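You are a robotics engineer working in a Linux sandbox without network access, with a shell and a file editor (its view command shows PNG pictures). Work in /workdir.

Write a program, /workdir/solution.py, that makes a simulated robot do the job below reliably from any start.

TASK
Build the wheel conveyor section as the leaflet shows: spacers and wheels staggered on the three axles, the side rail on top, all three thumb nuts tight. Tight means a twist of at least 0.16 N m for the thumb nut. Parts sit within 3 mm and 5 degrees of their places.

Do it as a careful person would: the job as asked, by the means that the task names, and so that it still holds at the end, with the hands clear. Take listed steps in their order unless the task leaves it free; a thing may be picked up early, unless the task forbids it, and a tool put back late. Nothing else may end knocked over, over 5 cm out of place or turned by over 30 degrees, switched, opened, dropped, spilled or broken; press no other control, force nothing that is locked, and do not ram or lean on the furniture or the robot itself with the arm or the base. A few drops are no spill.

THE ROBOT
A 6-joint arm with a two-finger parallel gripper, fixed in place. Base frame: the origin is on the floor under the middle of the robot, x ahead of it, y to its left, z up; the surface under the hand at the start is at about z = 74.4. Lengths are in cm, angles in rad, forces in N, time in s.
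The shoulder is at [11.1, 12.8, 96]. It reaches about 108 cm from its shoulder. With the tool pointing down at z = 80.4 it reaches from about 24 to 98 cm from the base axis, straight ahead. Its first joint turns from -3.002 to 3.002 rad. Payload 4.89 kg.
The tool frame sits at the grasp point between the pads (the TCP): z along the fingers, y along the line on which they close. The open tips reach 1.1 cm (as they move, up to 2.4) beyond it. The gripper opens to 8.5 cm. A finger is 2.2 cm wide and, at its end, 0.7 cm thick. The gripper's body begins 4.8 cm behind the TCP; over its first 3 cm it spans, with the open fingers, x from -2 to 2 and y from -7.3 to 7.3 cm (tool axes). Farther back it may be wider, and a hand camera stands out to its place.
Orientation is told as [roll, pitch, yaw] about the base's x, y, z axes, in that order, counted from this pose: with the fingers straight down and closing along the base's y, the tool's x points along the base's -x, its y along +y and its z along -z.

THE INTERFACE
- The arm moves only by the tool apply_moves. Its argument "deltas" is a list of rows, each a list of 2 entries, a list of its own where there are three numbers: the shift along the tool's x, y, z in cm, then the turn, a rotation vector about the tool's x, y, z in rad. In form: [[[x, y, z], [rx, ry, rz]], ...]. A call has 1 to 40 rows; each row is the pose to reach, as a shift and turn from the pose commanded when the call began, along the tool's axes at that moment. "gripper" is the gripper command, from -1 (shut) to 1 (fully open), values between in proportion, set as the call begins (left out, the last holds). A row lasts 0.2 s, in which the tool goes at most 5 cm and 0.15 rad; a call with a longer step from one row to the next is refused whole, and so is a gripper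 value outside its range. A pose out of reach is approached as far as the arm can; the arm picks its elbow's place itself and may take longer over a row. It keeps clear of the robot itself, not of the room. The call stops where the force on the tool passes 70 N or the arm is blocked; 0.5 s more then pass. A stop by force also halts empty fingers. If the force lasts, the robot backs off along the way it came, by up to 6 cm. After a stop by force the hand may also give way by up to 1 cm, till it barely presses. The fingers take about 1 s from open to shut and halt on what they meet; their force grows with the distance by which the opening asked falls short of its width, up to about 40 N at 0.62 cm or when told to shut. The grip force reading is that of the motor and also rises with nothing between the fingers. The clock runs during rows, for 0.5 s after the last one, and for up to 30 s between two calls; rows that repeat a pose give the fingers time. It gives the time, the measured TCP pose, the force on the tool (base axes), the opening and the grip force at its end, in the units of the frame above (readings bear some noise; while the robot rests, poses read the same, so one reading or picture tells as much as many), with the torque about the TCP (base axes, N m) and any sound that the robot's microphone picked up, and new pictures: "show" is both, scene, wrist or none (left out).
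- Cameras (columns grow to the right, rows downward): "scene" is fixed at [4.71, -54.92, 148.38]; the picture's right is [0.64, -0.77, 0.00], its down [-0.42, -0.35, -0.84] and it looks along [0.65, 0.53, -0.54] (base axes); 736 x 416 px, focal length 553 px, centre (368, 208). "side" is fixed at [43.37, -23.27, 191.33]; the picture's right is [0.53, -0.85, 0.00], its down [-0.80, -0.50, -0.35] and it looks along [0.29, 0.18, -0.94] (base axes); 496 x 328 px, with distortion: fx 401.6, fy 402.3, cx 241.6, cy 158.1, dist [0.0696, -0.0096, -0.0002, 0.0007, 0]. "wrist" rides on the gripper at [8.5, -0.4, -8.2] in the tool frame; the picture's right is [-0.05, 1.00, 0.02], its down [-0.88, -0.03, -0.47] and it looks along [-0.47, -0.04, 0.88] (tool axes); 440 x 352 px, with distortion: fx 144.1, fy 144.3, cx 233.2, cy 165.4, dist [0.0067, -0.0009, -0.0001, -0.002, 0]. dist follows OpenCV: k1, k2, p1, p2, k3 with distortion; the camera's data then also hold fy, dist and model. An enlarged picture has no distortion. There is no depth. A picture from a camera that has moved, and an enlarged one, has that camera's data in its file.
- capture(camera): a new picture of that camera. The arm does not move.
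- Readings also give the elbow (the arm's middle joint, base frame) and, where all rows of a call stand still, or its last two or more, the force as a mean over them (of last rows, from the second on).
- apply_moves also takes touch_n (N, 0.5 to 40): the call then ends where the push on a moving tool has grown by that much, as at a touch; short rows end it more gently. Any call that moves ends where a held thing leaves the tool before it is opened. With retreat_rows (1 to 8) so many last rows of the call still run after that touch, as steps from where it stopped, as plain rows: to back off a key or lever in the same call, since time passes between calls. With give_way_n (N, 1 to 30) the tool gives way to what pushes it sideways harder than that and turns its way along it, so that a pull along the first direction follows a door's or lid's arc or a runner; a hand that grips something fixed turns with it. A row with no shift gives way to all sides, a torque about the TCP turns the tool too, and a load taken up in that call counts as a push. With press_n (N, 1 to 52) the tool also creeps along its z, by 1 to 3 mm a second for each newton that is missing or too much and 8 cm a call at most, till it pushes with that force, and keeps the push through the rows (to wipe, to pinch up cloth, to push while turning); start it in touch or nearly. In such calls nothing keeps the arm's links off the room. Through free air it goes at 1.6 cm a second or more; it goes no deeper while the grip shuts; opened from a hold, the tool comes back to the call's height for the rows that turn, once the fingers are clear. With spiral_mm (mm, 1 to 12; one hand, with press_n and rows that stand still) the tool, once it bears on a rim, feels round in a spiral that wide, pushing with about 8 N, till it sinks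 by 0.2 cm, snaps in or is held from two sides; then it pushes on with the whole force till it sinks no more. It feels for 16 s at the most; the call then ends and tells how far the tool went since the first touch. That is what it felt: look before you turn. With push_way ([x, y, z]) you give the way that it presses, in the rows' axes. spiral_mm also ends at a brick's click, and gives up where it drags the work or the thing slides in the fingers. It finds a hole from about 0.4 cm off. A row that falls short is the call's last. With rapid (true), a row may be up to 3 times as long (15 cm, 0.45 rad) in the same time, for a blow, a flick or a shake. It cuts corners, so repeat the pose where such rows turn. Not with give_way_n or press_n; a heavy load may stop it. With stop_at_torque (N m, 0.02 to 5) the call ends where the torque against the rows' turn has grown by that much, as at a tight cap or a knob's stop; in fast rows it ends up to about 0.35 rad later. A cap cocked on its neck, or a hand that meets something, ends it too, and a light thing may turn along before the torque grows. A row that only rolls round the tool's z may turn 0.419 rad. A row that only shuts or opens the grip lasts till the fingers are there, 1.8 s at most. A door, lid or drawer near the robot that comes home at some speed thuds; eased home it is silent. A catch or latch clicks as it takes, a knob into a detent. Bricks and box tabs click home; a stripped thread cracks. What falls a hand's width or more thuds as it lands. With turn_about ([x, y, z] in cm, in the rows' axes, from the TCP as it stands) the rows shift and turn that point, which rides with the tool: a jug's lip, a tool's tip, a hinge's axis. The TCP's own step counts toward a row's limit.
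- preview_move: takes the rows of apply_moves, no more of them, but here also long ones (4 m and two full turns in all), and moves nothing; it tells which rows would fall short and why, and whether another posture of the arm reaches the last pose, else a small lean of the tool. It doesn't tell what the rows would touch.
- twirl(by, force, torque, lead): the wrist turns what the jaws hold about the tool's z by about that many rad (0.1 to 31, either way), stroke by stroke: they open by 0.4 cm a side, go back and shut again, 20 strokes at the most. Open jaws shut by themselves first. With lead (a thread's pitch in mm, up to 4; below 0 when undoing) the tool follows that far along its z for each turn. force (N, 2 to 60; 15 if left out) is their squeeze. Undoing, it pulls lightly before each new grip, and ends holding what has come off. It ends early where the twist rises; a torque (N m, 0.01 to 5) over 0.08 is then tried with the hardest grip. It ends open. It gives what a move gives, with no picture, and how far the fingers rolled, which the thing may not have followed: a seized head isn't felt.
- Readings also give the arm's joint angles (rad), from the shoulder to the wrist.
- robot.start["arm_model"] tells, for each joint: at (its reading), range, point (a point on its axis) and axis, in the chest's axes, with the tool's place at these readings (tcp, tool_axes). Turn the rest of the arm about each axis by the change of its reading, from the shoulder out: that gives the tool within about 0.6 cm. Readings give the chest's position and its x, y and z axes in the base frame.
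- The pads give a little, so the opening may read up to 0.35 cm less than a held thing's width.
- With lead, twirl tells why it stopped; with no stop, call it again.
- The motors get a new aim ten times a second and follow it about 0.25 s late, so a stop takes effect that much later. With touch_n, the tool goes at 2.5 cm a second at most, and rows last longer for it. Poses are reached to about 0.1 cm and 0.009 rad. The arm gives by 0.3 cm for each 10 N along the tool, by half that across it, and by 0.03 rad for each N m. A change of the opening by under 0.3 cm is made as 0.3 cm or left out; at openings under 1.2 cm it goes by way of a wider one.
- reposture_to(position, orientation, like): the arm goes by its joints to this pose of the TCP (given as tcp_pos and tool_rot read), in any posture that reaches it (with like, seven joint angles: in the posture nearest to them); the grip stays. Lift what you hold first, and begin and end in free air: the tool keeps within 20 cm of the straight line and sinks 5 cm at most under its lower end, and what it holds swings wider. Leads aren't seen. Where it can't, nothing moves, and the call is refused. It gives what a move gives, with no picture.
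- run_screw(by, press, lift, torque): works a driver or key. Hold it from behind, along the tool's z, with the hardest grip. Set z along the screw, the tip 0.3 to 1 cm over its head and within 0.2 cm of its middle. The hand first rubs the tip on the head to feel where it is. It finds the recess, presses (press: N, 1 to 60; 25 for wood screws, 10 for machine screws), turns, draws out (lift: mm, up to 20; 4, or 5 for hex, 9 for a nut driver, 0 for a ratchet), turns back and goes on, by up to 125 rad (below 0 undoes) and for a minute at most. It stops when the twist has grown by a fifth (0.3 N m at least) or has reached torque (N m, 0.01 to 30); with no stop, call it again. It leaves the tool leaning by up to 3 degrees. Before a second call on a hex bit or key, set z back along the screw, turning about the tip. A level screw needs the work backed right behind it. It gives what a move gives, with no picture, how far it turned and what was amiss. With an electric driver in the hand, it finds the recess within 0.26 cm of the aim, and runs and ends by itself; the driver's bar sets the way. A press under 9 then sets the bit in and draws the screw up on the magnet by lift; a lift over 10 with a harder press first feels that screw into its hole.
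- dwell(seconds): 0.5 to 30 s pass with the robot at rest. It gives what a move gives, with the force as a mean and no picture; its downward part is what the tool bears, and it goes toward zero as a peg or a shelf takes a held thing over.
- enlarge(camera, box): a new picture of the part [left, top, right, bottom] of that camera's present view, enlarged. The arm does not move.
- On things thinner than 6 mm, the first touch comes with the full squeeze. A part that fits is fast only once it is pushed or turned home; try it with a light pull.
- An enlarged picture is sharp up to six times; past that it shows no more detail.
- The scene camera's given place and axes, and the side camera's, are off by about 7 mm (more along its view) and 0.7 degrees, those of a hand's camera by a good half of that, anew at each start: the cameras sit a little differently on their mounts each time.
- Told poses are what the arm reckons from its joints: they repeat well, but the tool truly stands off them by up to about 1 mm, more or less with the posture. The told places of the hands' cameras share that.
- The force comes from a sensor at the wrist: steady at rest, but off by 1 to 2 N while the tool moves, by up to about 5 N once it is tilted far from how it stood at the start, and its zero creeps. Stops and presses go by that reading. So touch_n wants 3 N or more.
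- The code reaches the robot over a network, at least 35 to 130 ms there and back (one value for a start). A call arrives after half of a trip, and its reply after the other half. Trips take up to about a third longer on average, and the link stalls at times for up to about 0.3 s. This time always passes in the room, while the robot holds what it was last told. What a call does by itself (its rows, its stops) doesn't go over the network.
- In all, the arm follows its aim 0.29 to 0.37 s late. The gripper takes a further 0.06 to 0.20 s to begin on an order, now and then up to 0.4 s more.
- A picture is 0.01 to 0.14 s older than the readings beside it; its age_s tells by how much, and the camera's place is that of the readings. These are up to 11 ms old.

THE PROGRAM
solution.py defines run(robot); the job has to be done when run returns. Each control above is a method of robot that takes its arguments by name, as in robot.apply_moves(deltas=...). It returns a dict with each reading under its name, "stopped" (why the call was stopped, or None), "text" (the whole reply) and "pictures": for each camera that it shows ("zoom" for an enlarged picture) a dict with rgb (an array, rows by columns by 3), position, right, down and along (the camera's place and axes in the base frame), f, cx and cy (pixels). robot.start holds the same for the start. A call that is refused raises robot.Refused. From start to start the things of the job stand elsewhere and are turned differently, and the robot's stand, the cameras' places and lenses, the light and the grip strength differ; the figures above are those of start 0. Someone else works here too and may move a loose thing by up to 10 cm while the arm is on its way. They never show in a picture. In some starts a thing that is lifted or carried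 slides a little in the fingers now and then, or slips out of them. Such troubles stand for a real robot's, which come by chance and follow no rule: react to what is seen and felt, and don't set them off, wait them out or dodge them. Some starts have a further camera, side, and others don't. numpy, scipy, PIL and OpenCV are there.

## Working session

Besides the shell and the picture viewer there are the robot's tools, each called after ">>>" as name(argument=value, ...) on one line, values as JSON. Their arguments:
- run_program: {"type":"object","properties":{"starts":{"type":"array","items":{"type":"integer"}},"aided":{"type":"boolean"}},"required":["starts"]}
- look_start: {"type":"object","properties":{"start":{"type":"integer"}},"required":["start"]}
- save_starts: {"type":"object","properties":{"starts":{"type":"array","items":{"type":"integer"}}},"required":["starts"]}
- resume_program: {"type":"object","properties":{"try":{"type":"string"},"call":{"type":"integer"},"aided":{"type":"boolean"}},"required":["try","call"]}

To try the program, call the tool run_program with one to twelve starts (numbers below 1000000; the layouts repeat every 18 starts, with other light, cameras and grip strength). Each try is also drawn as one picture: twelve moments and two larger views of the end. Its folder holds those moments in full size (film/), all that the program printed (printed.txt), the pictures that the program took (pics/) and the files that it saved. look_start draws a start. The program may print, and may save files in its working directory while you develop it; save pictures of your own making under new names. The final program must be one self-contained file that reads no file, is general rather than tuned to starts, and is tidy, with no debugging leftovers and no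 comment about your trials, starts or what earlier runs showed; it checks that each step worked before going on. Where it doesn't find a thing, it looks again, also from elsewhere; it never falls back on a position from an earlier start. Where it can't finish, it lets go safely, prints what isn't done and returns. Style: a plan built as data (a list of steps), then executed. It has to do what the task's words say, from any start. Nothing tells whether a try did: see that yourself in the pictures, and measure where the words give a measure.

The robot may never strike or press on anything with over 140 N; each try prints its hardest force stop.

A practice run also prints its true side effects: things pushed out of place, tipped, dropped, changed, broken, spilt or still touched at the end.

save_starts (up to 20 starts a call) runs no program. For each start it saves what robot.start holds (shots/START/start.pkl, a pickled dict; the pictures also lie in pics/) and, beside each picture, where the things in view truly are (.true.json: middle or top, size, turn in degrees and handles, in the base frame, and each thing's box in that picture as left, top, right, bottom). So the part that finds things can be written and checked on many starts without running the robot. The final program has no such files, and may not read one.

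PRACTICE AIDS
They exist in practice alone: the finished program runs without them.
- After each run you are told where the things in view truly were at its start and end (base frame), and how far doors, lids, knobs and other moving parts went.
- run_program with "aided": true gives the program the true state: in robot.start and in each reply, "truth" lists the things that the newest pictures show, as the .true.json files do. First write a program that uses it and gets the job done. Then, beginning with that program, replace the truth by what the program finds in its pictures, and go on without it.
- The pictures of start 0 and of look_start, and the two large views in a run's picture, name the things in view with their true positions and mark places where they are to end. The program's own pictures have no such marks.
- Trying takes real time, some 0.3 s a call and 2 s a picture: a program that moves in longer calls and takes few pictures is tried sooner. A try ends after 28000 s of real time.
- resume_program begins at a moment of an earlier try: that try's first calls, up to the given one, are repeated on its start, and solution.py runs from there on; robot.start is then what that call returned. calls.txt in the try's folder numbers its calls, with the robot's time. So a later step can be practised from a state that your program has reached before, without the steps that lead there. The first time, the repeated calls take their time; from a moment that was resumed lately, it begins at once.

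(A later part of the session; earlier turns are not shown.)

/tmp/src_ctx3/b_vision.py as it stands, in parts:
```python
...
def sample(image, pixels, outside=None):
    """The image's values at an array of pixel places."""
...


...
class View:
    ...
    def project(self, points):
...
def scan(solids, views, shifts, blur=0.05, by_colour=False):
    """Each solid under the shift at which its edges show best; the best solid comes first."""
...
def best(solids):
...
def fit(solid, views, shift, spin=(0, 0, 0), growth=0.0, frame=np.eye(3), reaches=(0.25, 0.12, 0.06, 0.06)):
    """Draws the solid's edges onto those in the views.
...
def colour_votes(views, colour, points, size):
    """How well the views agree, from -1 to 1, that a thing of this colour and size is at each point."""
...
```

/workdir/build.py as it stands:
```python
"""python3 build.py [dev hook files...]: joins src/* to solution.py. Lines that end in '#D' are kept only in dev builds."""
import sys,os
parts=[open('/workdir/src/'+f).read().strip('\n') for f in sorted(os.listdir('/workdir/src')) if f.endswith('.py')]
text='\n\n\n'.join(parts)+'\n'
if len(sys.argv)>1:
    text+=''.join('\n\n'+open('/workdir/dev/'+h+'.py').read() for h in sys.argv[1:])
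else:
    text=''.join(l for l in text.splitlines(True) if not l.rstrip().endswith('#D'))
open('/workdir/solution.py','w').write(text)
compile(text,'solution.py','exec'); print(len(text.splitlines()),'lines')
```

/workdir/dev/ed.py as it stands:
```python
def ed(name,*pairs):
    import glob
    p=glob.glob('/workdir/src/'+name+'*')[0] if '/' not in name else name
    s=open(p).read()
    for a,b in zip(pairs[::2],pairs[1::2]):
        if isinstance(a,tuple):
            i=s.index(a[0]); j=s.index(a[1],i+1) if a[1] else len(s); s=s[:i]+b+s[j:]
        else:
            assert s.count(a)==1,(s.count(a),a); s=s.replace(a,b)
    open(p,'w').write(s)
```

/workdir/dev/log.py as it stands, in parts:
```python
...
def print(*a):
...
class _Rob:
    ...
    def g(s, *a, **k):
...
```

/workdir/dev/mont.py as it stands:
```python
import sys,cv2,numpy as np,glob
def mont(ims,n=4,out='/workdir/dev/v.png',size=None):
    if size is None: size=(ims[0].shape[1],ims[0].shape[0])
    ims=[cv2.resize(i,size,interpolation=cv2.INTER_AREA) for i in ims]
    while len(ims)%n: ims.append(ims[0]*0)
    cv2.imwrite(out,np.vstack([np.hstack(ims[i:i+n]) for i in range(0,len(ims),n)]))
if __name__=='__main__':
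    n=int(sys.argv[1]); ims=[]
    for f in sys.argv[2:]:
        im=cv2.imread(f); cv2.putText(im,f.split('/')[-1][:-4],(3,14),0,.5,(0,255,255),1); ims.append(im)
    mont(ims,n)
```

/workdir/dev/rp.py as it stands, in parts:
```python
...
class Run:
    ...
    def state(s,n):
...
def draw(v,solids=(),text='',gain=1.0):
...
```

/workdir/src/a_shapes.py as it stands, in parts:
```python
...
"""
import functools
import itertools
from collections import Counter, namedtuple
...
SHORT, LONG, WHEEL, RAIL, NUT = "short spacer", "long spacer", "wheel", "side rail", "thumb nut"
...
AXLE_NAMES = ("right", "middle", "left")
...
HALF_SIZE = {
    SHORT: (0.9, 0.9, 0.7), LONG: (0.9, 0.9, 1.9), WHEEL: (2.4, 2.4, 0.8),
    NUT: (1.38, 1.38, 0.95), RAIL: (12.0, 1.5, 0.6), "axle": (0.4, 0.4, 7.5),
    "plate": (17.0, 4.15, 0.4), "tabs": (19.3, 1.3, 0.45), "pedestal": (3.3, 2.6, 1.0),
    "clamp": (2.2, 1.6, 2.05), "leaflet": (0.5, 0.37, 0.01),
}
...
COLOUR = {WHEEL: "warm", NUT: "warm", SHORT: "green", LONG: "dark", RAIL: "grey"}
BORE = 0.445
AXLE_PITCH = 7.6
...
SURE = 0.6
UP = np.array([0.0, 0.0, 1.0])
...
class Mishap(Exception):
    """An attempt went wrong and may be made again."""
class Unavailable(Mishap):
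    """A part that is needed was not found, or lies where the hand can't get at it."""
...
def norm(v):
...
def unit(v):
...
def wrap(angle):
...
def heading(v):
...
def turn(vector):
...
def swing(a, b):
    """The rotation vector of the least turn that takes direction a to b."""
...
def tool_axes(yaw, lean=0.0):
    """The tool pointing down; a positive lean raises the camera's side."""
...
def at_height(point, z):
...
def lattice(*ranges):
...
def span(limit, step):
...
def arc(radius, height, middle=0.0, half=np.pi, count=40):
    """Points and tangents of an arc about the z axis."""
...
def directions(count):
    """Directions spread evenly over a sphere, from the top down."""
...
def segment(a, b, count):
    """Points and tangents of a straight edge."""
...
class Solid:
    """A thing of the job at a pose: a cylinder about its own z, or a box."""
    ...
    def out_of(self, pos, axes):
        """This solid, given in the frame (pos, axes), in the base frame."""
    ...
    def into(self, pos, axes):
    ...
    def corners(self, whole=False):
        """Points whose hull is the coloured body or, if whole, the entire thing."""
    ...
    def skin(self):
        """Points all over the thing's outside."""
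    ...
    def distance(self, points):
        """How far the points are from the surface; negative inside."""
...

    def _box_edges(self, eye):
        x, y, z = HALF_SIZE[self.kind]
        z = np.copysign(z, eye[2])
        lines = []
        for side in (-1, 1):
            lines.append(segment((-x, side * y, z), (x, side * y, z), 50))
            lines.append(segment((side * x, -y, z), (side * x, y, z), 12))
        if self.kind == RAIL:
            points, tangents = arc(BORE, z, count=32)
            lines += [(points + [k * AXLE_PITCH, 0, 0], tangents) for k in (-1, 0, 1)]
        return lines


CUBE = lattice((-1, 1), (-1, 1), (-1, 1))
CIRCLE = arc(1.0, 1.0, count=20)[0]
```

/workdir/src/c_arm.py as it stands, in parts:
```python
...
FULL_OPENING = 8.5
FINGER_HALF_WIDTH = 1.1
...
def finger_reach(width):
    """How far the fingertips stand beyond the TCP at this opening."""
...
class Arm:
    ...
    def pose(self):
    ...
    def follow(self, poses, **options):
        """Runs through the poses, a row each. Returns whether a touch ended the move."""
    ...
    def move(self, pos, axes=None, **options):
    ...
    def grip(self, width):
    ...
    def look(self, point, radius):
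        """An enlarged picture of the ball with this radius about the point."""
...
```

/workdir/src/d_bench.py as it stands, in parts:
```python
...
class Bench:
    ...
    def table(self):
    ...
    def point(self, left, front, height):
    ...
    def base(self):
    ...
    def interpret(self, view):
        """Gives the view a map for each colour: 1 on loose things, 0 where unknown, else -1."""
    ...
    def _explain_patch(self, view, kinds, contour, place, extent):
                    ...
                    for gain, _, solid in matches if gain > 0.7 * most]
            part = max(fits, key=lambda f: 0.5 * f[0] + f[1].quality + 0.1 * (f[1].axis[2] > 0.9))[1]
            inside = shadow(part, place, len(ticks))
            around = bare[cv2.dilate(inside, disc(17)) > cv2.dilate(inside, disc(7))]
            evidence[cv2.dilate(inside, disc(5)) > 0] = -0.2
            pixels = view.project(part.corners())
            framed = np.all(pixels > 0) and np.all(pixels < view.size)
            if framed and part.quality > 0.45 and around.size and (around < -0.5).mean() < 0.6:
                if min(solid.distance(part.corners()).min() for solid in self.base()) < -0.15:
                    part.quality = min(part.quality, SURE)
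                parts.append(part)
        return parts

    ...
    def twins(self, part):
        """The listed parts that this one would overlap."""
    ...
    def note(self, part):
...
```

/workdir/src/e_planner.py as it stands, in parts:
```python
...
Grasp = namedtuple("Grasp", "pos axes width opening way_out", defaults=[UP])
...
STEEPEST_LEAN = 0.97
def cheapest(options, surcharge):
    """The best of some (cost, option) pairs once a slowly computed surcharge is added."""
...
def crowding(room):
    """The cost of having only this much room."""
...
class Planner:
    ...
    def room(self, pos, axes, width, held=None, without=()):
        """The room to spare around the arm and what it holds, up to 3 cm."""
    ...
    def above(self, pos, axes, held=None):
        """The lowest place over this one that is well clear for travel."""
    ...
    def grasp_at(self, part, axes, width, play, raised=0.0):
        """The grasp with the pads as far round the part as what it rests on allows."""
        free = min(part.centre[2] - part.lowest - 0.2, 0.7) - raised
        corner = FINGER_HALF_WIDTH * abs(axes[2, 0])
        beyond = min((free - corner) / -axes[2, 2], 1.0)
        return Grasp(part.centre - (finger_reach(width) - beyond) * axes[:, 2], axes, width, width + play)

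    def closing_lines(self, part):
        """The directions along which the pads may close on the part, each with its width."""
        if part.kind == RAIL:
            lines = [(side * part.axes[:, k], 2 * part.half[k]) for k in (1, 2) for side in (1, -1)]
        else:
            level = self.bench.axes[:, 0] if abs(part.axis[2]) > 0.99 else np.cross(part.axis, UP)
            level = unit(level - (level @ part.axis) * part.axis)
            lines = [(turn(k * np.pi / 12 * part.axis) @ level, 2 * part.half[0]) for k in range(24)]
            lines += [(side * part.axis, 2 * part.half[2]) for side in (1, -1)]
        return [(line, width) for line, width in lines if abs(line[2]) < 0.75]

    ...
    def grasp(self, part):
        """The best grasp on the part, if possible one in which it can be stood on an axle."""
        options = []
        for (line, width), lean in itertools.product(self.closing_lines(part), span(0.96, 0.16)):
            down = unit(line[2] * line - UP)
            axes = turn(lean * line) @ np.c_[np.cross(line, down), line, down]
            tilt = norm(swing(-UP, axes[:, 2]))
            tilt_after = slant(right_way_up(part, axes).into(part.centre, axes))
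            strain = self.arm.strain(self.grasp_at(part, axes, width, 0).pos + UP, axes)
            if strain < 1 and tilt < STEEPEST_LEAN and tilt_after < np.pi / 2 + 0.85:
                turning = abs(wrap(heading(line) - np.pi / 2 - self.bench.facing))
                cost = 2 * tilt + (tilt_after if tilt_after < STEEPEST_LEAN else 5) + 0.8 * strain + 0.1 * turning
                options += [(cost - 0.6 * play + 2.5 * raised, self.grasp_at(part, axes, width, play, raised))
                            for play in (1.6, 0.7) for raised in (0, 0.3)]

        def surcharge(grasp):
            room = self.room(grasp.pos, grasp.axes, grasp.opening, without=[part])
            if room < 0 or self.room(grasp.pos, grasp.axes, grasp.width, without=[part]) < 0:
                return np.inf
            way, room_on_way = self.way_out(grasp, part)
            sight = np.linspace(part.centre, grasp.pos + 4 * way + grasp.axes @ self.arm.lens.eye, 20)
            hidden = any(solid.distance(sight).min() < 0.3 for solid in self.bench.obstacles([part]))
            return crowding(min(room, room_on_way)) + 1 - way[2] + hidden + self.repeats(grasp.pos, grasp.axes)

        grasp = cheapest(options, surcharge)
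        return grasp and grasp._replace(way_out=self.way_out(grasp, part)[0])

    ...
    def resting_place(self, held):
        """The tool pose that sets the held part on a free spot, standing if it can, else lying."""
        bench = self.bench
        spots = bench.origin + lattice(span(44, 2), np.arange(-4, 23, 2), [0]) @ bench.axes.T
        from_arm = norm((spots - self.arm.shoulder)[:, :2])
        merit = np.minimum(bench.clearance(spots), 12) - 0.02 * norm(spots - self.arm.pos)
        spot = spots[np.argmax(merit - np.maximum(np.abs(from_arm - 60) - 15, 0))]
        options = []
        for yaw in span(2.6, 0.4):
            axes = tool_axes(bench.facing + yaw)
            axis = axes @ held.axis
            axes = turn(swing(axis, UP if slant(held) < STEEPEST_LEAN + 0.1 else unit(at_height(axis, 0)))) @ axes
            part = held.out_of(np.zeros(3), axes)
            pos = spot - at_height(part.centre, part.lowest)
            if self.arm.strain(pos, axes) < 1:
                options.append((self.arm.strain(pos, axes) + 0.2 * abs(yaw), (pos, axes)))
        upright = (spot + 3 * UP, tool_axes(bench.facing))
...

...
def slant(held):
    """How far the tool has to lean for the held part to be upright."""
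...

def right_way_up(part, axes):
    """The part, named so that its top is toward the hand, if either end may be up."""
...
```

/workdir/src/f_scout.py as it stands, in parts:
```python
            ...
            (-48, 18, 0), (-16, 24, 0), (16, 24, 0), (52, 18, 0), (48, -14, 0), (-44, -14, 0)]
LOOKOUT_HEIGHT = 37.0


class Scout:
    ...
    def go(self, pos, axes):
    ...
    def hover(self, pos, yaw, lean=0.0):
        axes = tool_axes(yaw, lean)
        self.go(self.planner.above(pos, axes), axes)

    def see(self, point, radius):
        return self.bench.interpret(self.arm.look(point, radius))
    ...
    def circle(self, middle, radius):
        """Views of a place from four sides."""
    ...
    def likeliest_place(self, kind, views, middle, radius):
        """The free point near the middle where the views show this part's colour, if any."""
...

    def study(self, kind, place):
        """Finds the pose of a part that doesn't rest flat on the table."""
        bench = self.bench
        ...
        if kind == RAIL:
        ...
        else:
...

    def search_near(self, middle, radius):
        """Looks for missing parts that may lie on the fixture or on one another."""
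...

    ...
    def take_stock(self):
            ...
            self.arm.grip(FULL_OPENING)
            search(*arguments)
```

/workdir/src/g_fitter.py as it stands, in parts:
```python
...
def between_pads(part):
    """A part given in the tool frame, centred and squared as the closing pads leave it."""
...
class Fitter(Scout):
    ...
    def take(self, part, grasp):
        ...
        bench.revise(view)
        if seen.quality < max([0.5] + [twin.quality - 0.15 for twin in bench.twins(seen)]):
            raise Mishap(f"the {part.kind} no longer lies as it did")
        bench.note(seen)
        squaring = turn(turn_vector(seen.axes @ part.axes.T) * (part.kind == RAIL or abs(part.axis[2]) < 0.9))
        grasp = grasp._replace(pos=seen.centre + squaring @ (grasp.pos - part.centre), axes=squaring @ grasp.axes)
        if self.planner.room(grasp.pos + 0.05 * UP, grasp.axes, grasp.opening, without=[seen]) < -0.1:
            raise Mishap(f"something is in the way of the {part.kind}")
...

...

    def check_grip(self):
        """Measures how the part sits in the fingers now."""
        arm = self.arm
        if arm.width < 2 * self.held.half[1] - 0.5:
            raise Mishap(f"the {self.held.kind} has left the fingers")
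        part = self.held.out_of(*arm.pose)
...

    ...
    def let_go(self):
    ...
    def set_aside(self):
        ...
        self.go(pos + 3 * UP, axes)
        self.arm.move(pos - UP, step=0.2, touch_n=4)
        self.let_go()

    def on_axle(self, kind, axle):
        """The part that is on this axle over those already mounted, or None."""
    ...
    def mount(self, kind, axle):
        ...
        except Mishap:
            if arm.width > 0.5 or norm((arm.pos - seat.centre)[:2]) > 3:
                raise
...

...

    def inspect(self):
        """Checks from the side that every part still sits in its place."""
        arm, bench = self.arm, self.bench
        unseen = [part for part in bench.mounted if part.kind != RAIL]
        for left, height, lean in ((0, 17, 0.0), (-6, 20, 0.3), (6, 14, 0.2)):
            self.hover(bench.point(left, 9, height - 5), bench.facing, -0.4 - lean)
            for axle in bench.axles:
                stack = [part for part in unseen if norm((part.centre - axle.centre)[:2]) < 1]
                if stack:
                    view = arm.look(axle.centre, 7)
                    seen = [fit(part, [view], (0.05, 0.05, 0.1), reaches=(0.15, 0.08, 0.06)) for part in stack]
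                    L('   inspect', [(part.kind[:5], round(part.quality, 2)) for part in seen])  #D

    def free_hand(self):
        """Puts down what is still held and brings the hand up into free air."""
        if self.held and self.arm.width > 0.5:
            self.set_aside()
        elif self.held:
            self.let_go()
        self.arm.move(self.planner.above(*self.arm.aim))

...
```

View /workdir/dev/v.png

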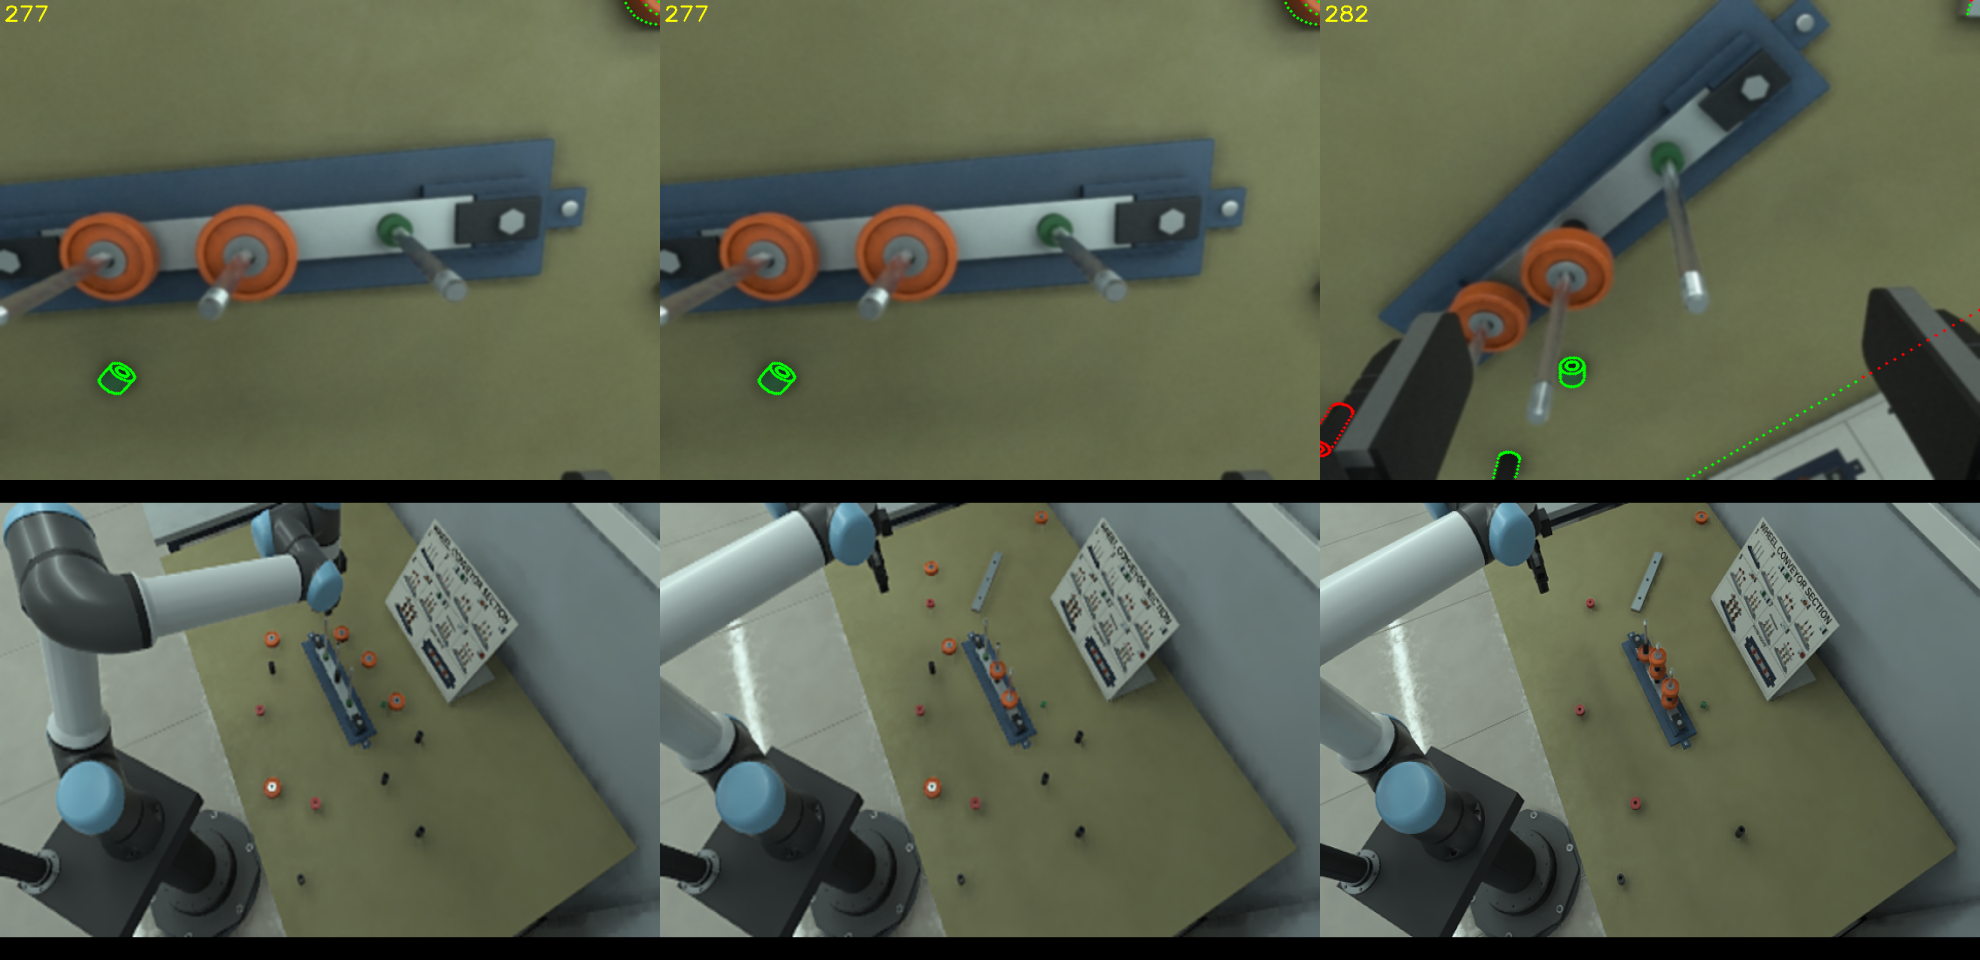

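```bash
cd /workdir && rm -rf /tmp/src_ctx4 && cp -r src /tmp/src_ctx4 && cd dev && python3 - <<'EOF'
from ed import ed
ed('a_', ('    def _box_edges(self, eye):', 'CUBE = '), '''    def _box_edges(self, eye):
        half = np.array(HALF_SIZE[self.kind])
        flat = abs(self.axis[2]) > 0.7
        along, across, out = np.diag(np.copysign(half, eye))[[0, 1, 2] if flat else [0, 2, 1]]
        lines = []
        for side in (-1, 1):
            lines.append(segment(out + side * across - along, out + side * across + along, 50))
            lines.append(segment(out + side * along - across, out + side * along + across, 12))
        if flat:
            points, tangents = arc(BORE, out[2], count=32)
            lines += [(points + [k * AXLE_PITCH, 0, 0], tangents) for k in (-1, 0, 1)]
        return lines


''')
ed('d_', '''                if min(solid.distance(part.corners()).min() for solid in self.base()) < -0.15:
''', '''                footprint = part.skin() * [1, 1, 0] + (self.table + 0.4) * UP
                if min(solid.distance(footprint).min() for solid in self.base()) < -0.15:
''')
ed('e_', ('        free = min(part.centre[2] - part.lowest - 0.2, 0.7) - raised', '    def closing_lines'),
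'''        free = min(part.centre[2] - part.lowest - 0.2, 0.7)
        slope, steepness = axes[2, 0], -axes[2, 2]
        aside = np.clip((free - 0.5 * steepness) / max(abs(slope), 1e-3), 0.5, FINGER_HALF_WIDTH)
        beyond = min((free - raised - aside * abs(slope)) / steepness, 1.0)
        middle = [(aside - FINGER_HALF_WIDTH) * np.clip(5 * slope, -1, 1), 0, finger_reach(width) - beyond]
        return Grasp(part.centre - axes @ middle, axes, width, width + play)

''',
'''            if strain < 1 and tilt < STEEPEST_LEAN and tilt_after < np.pi / 2 + 0.85:
                turning = abs(wrap(heading(line) - np.pi / 2 - self.bench.facing))
                cost = 2 * tilt + (tilt_after if tilt_after < STEEPEST_LEAN else 5) + 0.8 * strain + 0.1 * turning
''', '''            if strain < 1 and tilt < STEEPEST_LEAN:
                turning = abs(wrap(heading(line) - np.pi / 2 - self.bench.facing))
                regrasps = int(tilt_after > STEEPEST_LEAN) + int(tilt_after > np.pi / 2 + 0.85)
                cost = 2 * tilt + (5 * regrasps or tilt_after) + 0.8 * strain + 0.1 * turning
''',
'''standing if it can, else lying."""''', '''as near to upright as it can."""''',
'''            axes = tool_axes(bench.facing + yaw)
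            axis = axes @ held.axis
            axes = turn(swing(axis, UP if slant(held) < STEEPEST_LEAN + 0.1 else unit(at_height(axis, 0)))) @ axes
''', '''            axes = laid_down(held, tool_axes(bench.facing + yaw))
''',
'''def right_way_up(''', '''def laid_down(held, axes):
    """The tool's axes nearest to these for putting the held part down; a flat part on edge is left to tip over."""
    if held.kind == RAIL:
        axes = turn(swing(axes @ held.axes[:, 0], unit(at_height(axes @ held.axes[:, 0], 0)))) @ axes
    axis = axes @ held.axis
    on_side = unit(unit(at_height(axis, 0)) + 0.55 * (held.kind in (RAIL, WHEEL)) * UP)
    turns = (swing(axis, goal) for goal in (UP, on_side, -UP, axis))
    return turn(next(vector for vector in turns if norm(vector) < STEEPEST_LEAN + 0.1)) @ axes


def right_way_up(''')
ed('f_', '''        axes = tool_axes(yaw, lean)
        self.go(self.planner.above(pos, axes), axes)
''', '''        axes = tool_axes(yaw, lean)
        out = at_height(pos - self.arm.shoulder, 0)
        self.go(self.planner.above(pos + unit(out) * max(0.0, NEAREST_HOVER - norm(out)), axes), axes)
''', '''LOOKOUT_HEIGHT = 37.0
''', '''LOOKOUT_HEIGHT = 37.0
NEAREST_HOVER = 30.0
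''',
('    def study(self, kind, place):', '    def search_near'), '''    def pose_guesses(self, kind, views, place):
        """Poses, at any tilt, that a part seen at this place may have."""
        scale = self.bench.scale
        if kind != RAIL:
            place = self.likeliest_place(kind, views, place, 3)
            axes = [] if place is None else directions(140)[:140 if kind == NUT else 70]
            return [Solid(kind, place, turn(swing(UP, axis)), scale) for axis in axes]
        yaw, pitch, offset = lattice(np.arange(0, np.pi, 0.05), span(0.48, 0.08), span(10, 1)).T
        frames = Rotation.from_euler("yz", np.c_[pitch, yaw]).as_matrix()
        spines = place + (offset[:, None] + span(12, 1) * scale)[..., None] * frames[:, None, :, 0]
        votes = colour_votes(views, COLOUR[kind], spines, 2.0).mean(1)
        return [Solid(kind, spines[i].mean(0), frames[i] @ turn([roll, 0, 0]), scale)
                for i in np.argsort(-votes)[:60] for roll in (0, np.pi / 2)]

    def study(self, kind, place):
        """Finds the pose of a part that may not rest flat on the table."""
        views = self.circle(place, norm(np.array(HALF_SIZE[kind])) + 2.5)
        shifts, reaches = lattice(*[span(1.0, 0.33)] * 3), (0.4, 0.25, 0.12, 0.06, 0.06)
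        guesses = scan(self.pose_guesses(kind, views, place), views, shifts, blur=0.2, by_colour=True)
        fits = [fit(guess, views, [0.5] * 3, [0.3] * 3, reaches=reaches) for guess in guesses[:10]]
        L('   study', place, fits and best(fits))  #D
        if fits and best(fits).quality > 0.5:
            part = best(fits)
            part.quality = max(part.quality, 0.8)
            self.bench.note(part)

''',
'''            search(*arguments)''', '''            with contextlib.suppress(Mishap):
                search(*arguments)
''')
ed('a_', 'import functools\n', 'import contextlib\nimport functools\n')
ed('g_', '''        if seen.quality < max([0.5] + [twin.quality - 0.15 for twin in bench.twins(seen)]):
            raise Mishap(f"the {part.kind} no longer lies as it did")
''', '''        if seen.quality < max([0.5] + [twin.quality - 0.15 for twin in bench.twins(seen)]):
            if not bench.twins(seen):
                arm.grip(FULL_OPENING)
                self.study(part.kind, part.centre)
            raise Mishap(f"the {part.kind} doesn't lie as it seemed to")
''',
'''    def check_grip(self):
        """Measures how the part sits in the fingers now."""
        arm = self.arm
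        if arm.width < 2 * self.held.half[1] - 0.5:
''', '''    def holding(self):
        """Whether the part that was taken is still between the fingers."""
        self.arm.follow([self.arm.aim])
        return self.arm.width > 2 * self.held.half.min() - 0.5

    def check_grip(self):
        """Measures how the part sits in the fingers now."""
        arm = self.arm
        if arm.width < 2 * self.held.half[1] - 0.5:
''',
'''            if arm.width > 0.5 or norm''', '''            if self.holding() or norm''',
'''        if self.held and self.arm.width > 0.5:''', '''        if self.held and self.holding():''',
'''        self.arm.move(pos - UP, step=0.2, touch_n=4)
        self.let_go()
''', '''        self.arm.move(pos - UP, step=0.2, touch_n=4)
        self.let_go()
        self.arm.move(self.arm.aim[0] - 3 * axes[:, 2], step=0.3)
''',
('    def inspect(self):', '    def free_hand'), '''    def inspect(self):
        """Checks from the side that the parts over the lowest layer still show their colours in their places."""
        bench = self.bench
        unseen = [part for part in bench.mounted[len(AXLE_NAMES):] if part.kind != RAIL]
        for side in (1, -1):
            self.hover(bench.point(14 * side, 14, 15), bench.facing + 1.2 * side)
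            view = self.arm.look(bench.axles[1].centre, 11)
            colours = bench.colours(view)

            def shows(part):
                wall = arc(part.half[0], -0.3 * part.half[2], heading(view.eye - part.centre), 0.9, 12)[0]
                return sample(colours[COLOUR[part.kind]].astype(np.float32), view.project(part.centre + wall)).mean()

            L('   inspect', [(part.kind[:5], round(float(shows(part)), 2)) for part in bench.mounted[3:15]])  #D
            unseen = [part for part in unseen if shows(part) < SURE]
        if unseen:
            raise Unavailable(f"a {unseen[0].kind} is not seen in its place")

''')
EOF
cat > t15.py <<'EOF'
from rp import *
import builtins
L=print
import rp; rp.L=print
ims=[]
for name,last,place in (('020_start52',561,[61.98,31.4,79.8]),):
    R=Run(name); ns=[c for c in R.calls if c<=last][-4:]
    f=R.state(ns[0]); f.bench.loose=[p for p in f.bench.loose if p.kind!=RAIL]
    views=[f.bench.interpret(R.view(n,f)) for n in ns]
    f.circle=lambda *a: views
    t=time.time(); f.study(RAIL,np.array(place)); print(time.time()-t)
    ims+=[draw(v,f.bench.loose) for v in views]
    p=f.bench.loose[-1]; print(p,p.axes[:,0]); t=time.time(); g=f.planner.grasp(p); print(g,time.time()-t)
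    if g:
        held=between_pads(right_way_up(p,g.axes).into(g.pos,g.axes)); f.arm.width=g.width
        pos,axes=f.planner.resting_place(held); print(pos,axes,held.out_of(pos,axes))
mont(ims,4,size=(480,384))
EOF
python3 t15.py; awk -F'[[ ]' '$2>=534 && $2<=580' ../runs/020_start52/log.txt | cut -c1-200
```

```text
   study [61.98 31.4  79.8 ] <side rail [63.04 36.15 77.54] ax[ 0.97 -0.24 -0.08] s1.027 q0.98>
2.394151210784912
<side rail [63.04 36.15 77.54] ax[ 0.97 -0.24 -0.08] s1.027 q0.98> [ 0.22  0.96 -0.18]
Grasp(pos=array([63.16, 36.11, 79.24]), axes=array([[-0.24, -0.97, -0.08],
       [-0.97,  0.24,  0.02],
       [ 0.  ,  0.08, -1.  ]]), width=1.2323210848096875, opening=2.8323210848096876, way_out=array([-0.34, -0.38,  0.86])) 0.4964597225189209
[48.55 43.14 76.81] [[-0.72 -0.65 -0.23]
 [-0.67  0.59  0.45]
 [-0.16  0.48 -0.86]] <side rail [48.16 43.91 75.35] ax[-0.65  0.59  0.48] s1.027 q0.00>
[534 p173 t845] DROP side rail [11.31 -2.59 23.38]
[536 p173 t848] PRINT put the side rail on top: injected drop
[543 p176 t856]   glance ({'side rail': 1}, [<side rail [63.43 36.07 75.24] ax[ 0.98 -0.22  0.  ] s1.027 q0.57>])
[552 p180 t875]    search_near side rail [61.98 31.4  79.8 ]
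[561 p184 t896]    study [61.98 31.4  79.8 ] <side rail [61.89 31.33 78.77] ax[0.12 0.07 0.99] s1.027 q0.33>
[567 p188 t905]   look_around ({}, 4, [<side rail [62.96 36.01 75.24] ax[ 0.97 -0.23  0.  ] s1.027 q0.86>])
[567 p188 t905] PRINT put the side rail on top: no side rail lies where it can be taken
[572 p190 t914]   glance ({}, [<side rail [63.45 36.12 75.25] ax[ 0.98 -0.22  0.  ] s1.027 q0.85>])
[572 p190 t914] PRINT put the side rail on top: no side rail lies where it can be taken
[577 p192 t918]   glance ({}, [<side rail [63.42 36.11 75.24] ax[ 0.98 -0.21  0.  ] s1.027 q0.86>])
[577 p192 t918] PRINT put the side rail on top: no side rail lies where it can be taken
[577 p192 t918] STEP take the hand clear
[579 p192 t924] PRINT Not done: put the side rail on top; set a thumb nut on the right axle; tighten the right thumb nut; set a thumb nut on the middle axle; tighten the middle thumb nut; set a thumb 
[579 p192 t924] END real 670 cpu 59
```

View /workdir/dev/v.png

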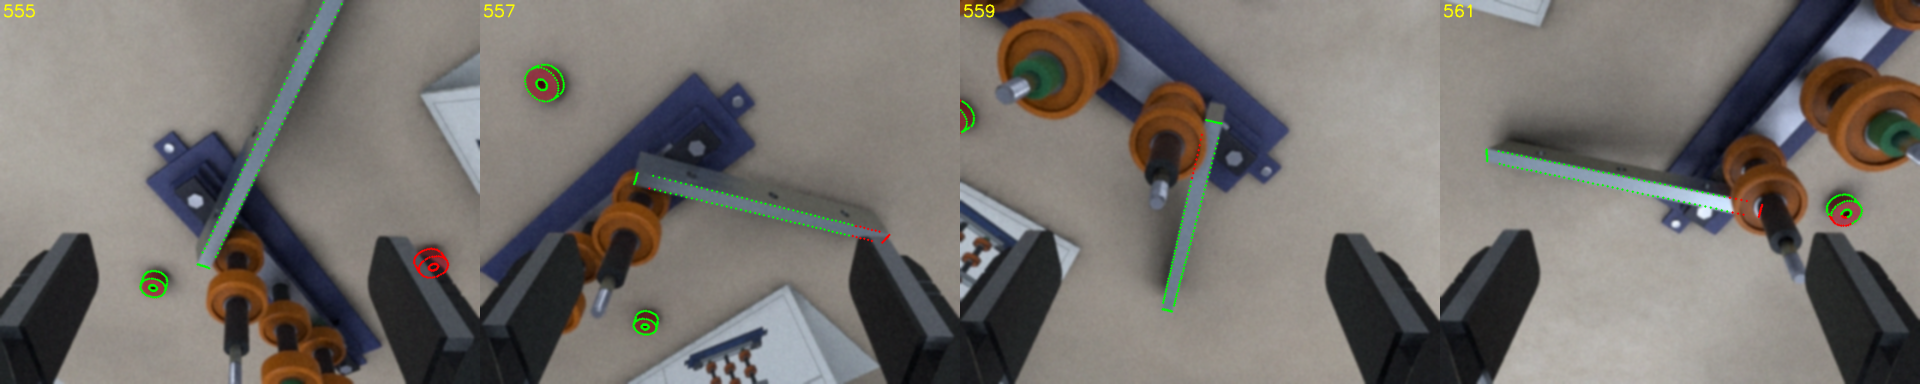

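```bash
cd /workdir/dev && python3 - <<'EOF'
from ed import ed
ed('e_', '''        upright = (spot + 3 * UP, tool_axes(bench.facing))
        return cheapest(options, lambda pose: crowding(self.room(pose[0] + UP, pose[1], self.arm.width + 1))) or upright
''', '''        pose = cheapest(options, lambda pose: crowding(self.room(pose[0] + UP, pose[1], self.arm.width + 1, held)))
        return pose or (spot + 3 * UP, tool_axes(bench.facing))
''')
EOF
echo "FRUITLESS_SEARCHES = 2" >> x_drop.py; cd .. && python3 build.py log x_drop; rm -rf runs/016_start{20,22,28,29,31,33,34,35} runs/019_start{37,38,40,43,46} runs/020_start{53,55,56,57,59}
```

```text
1899 lines
```

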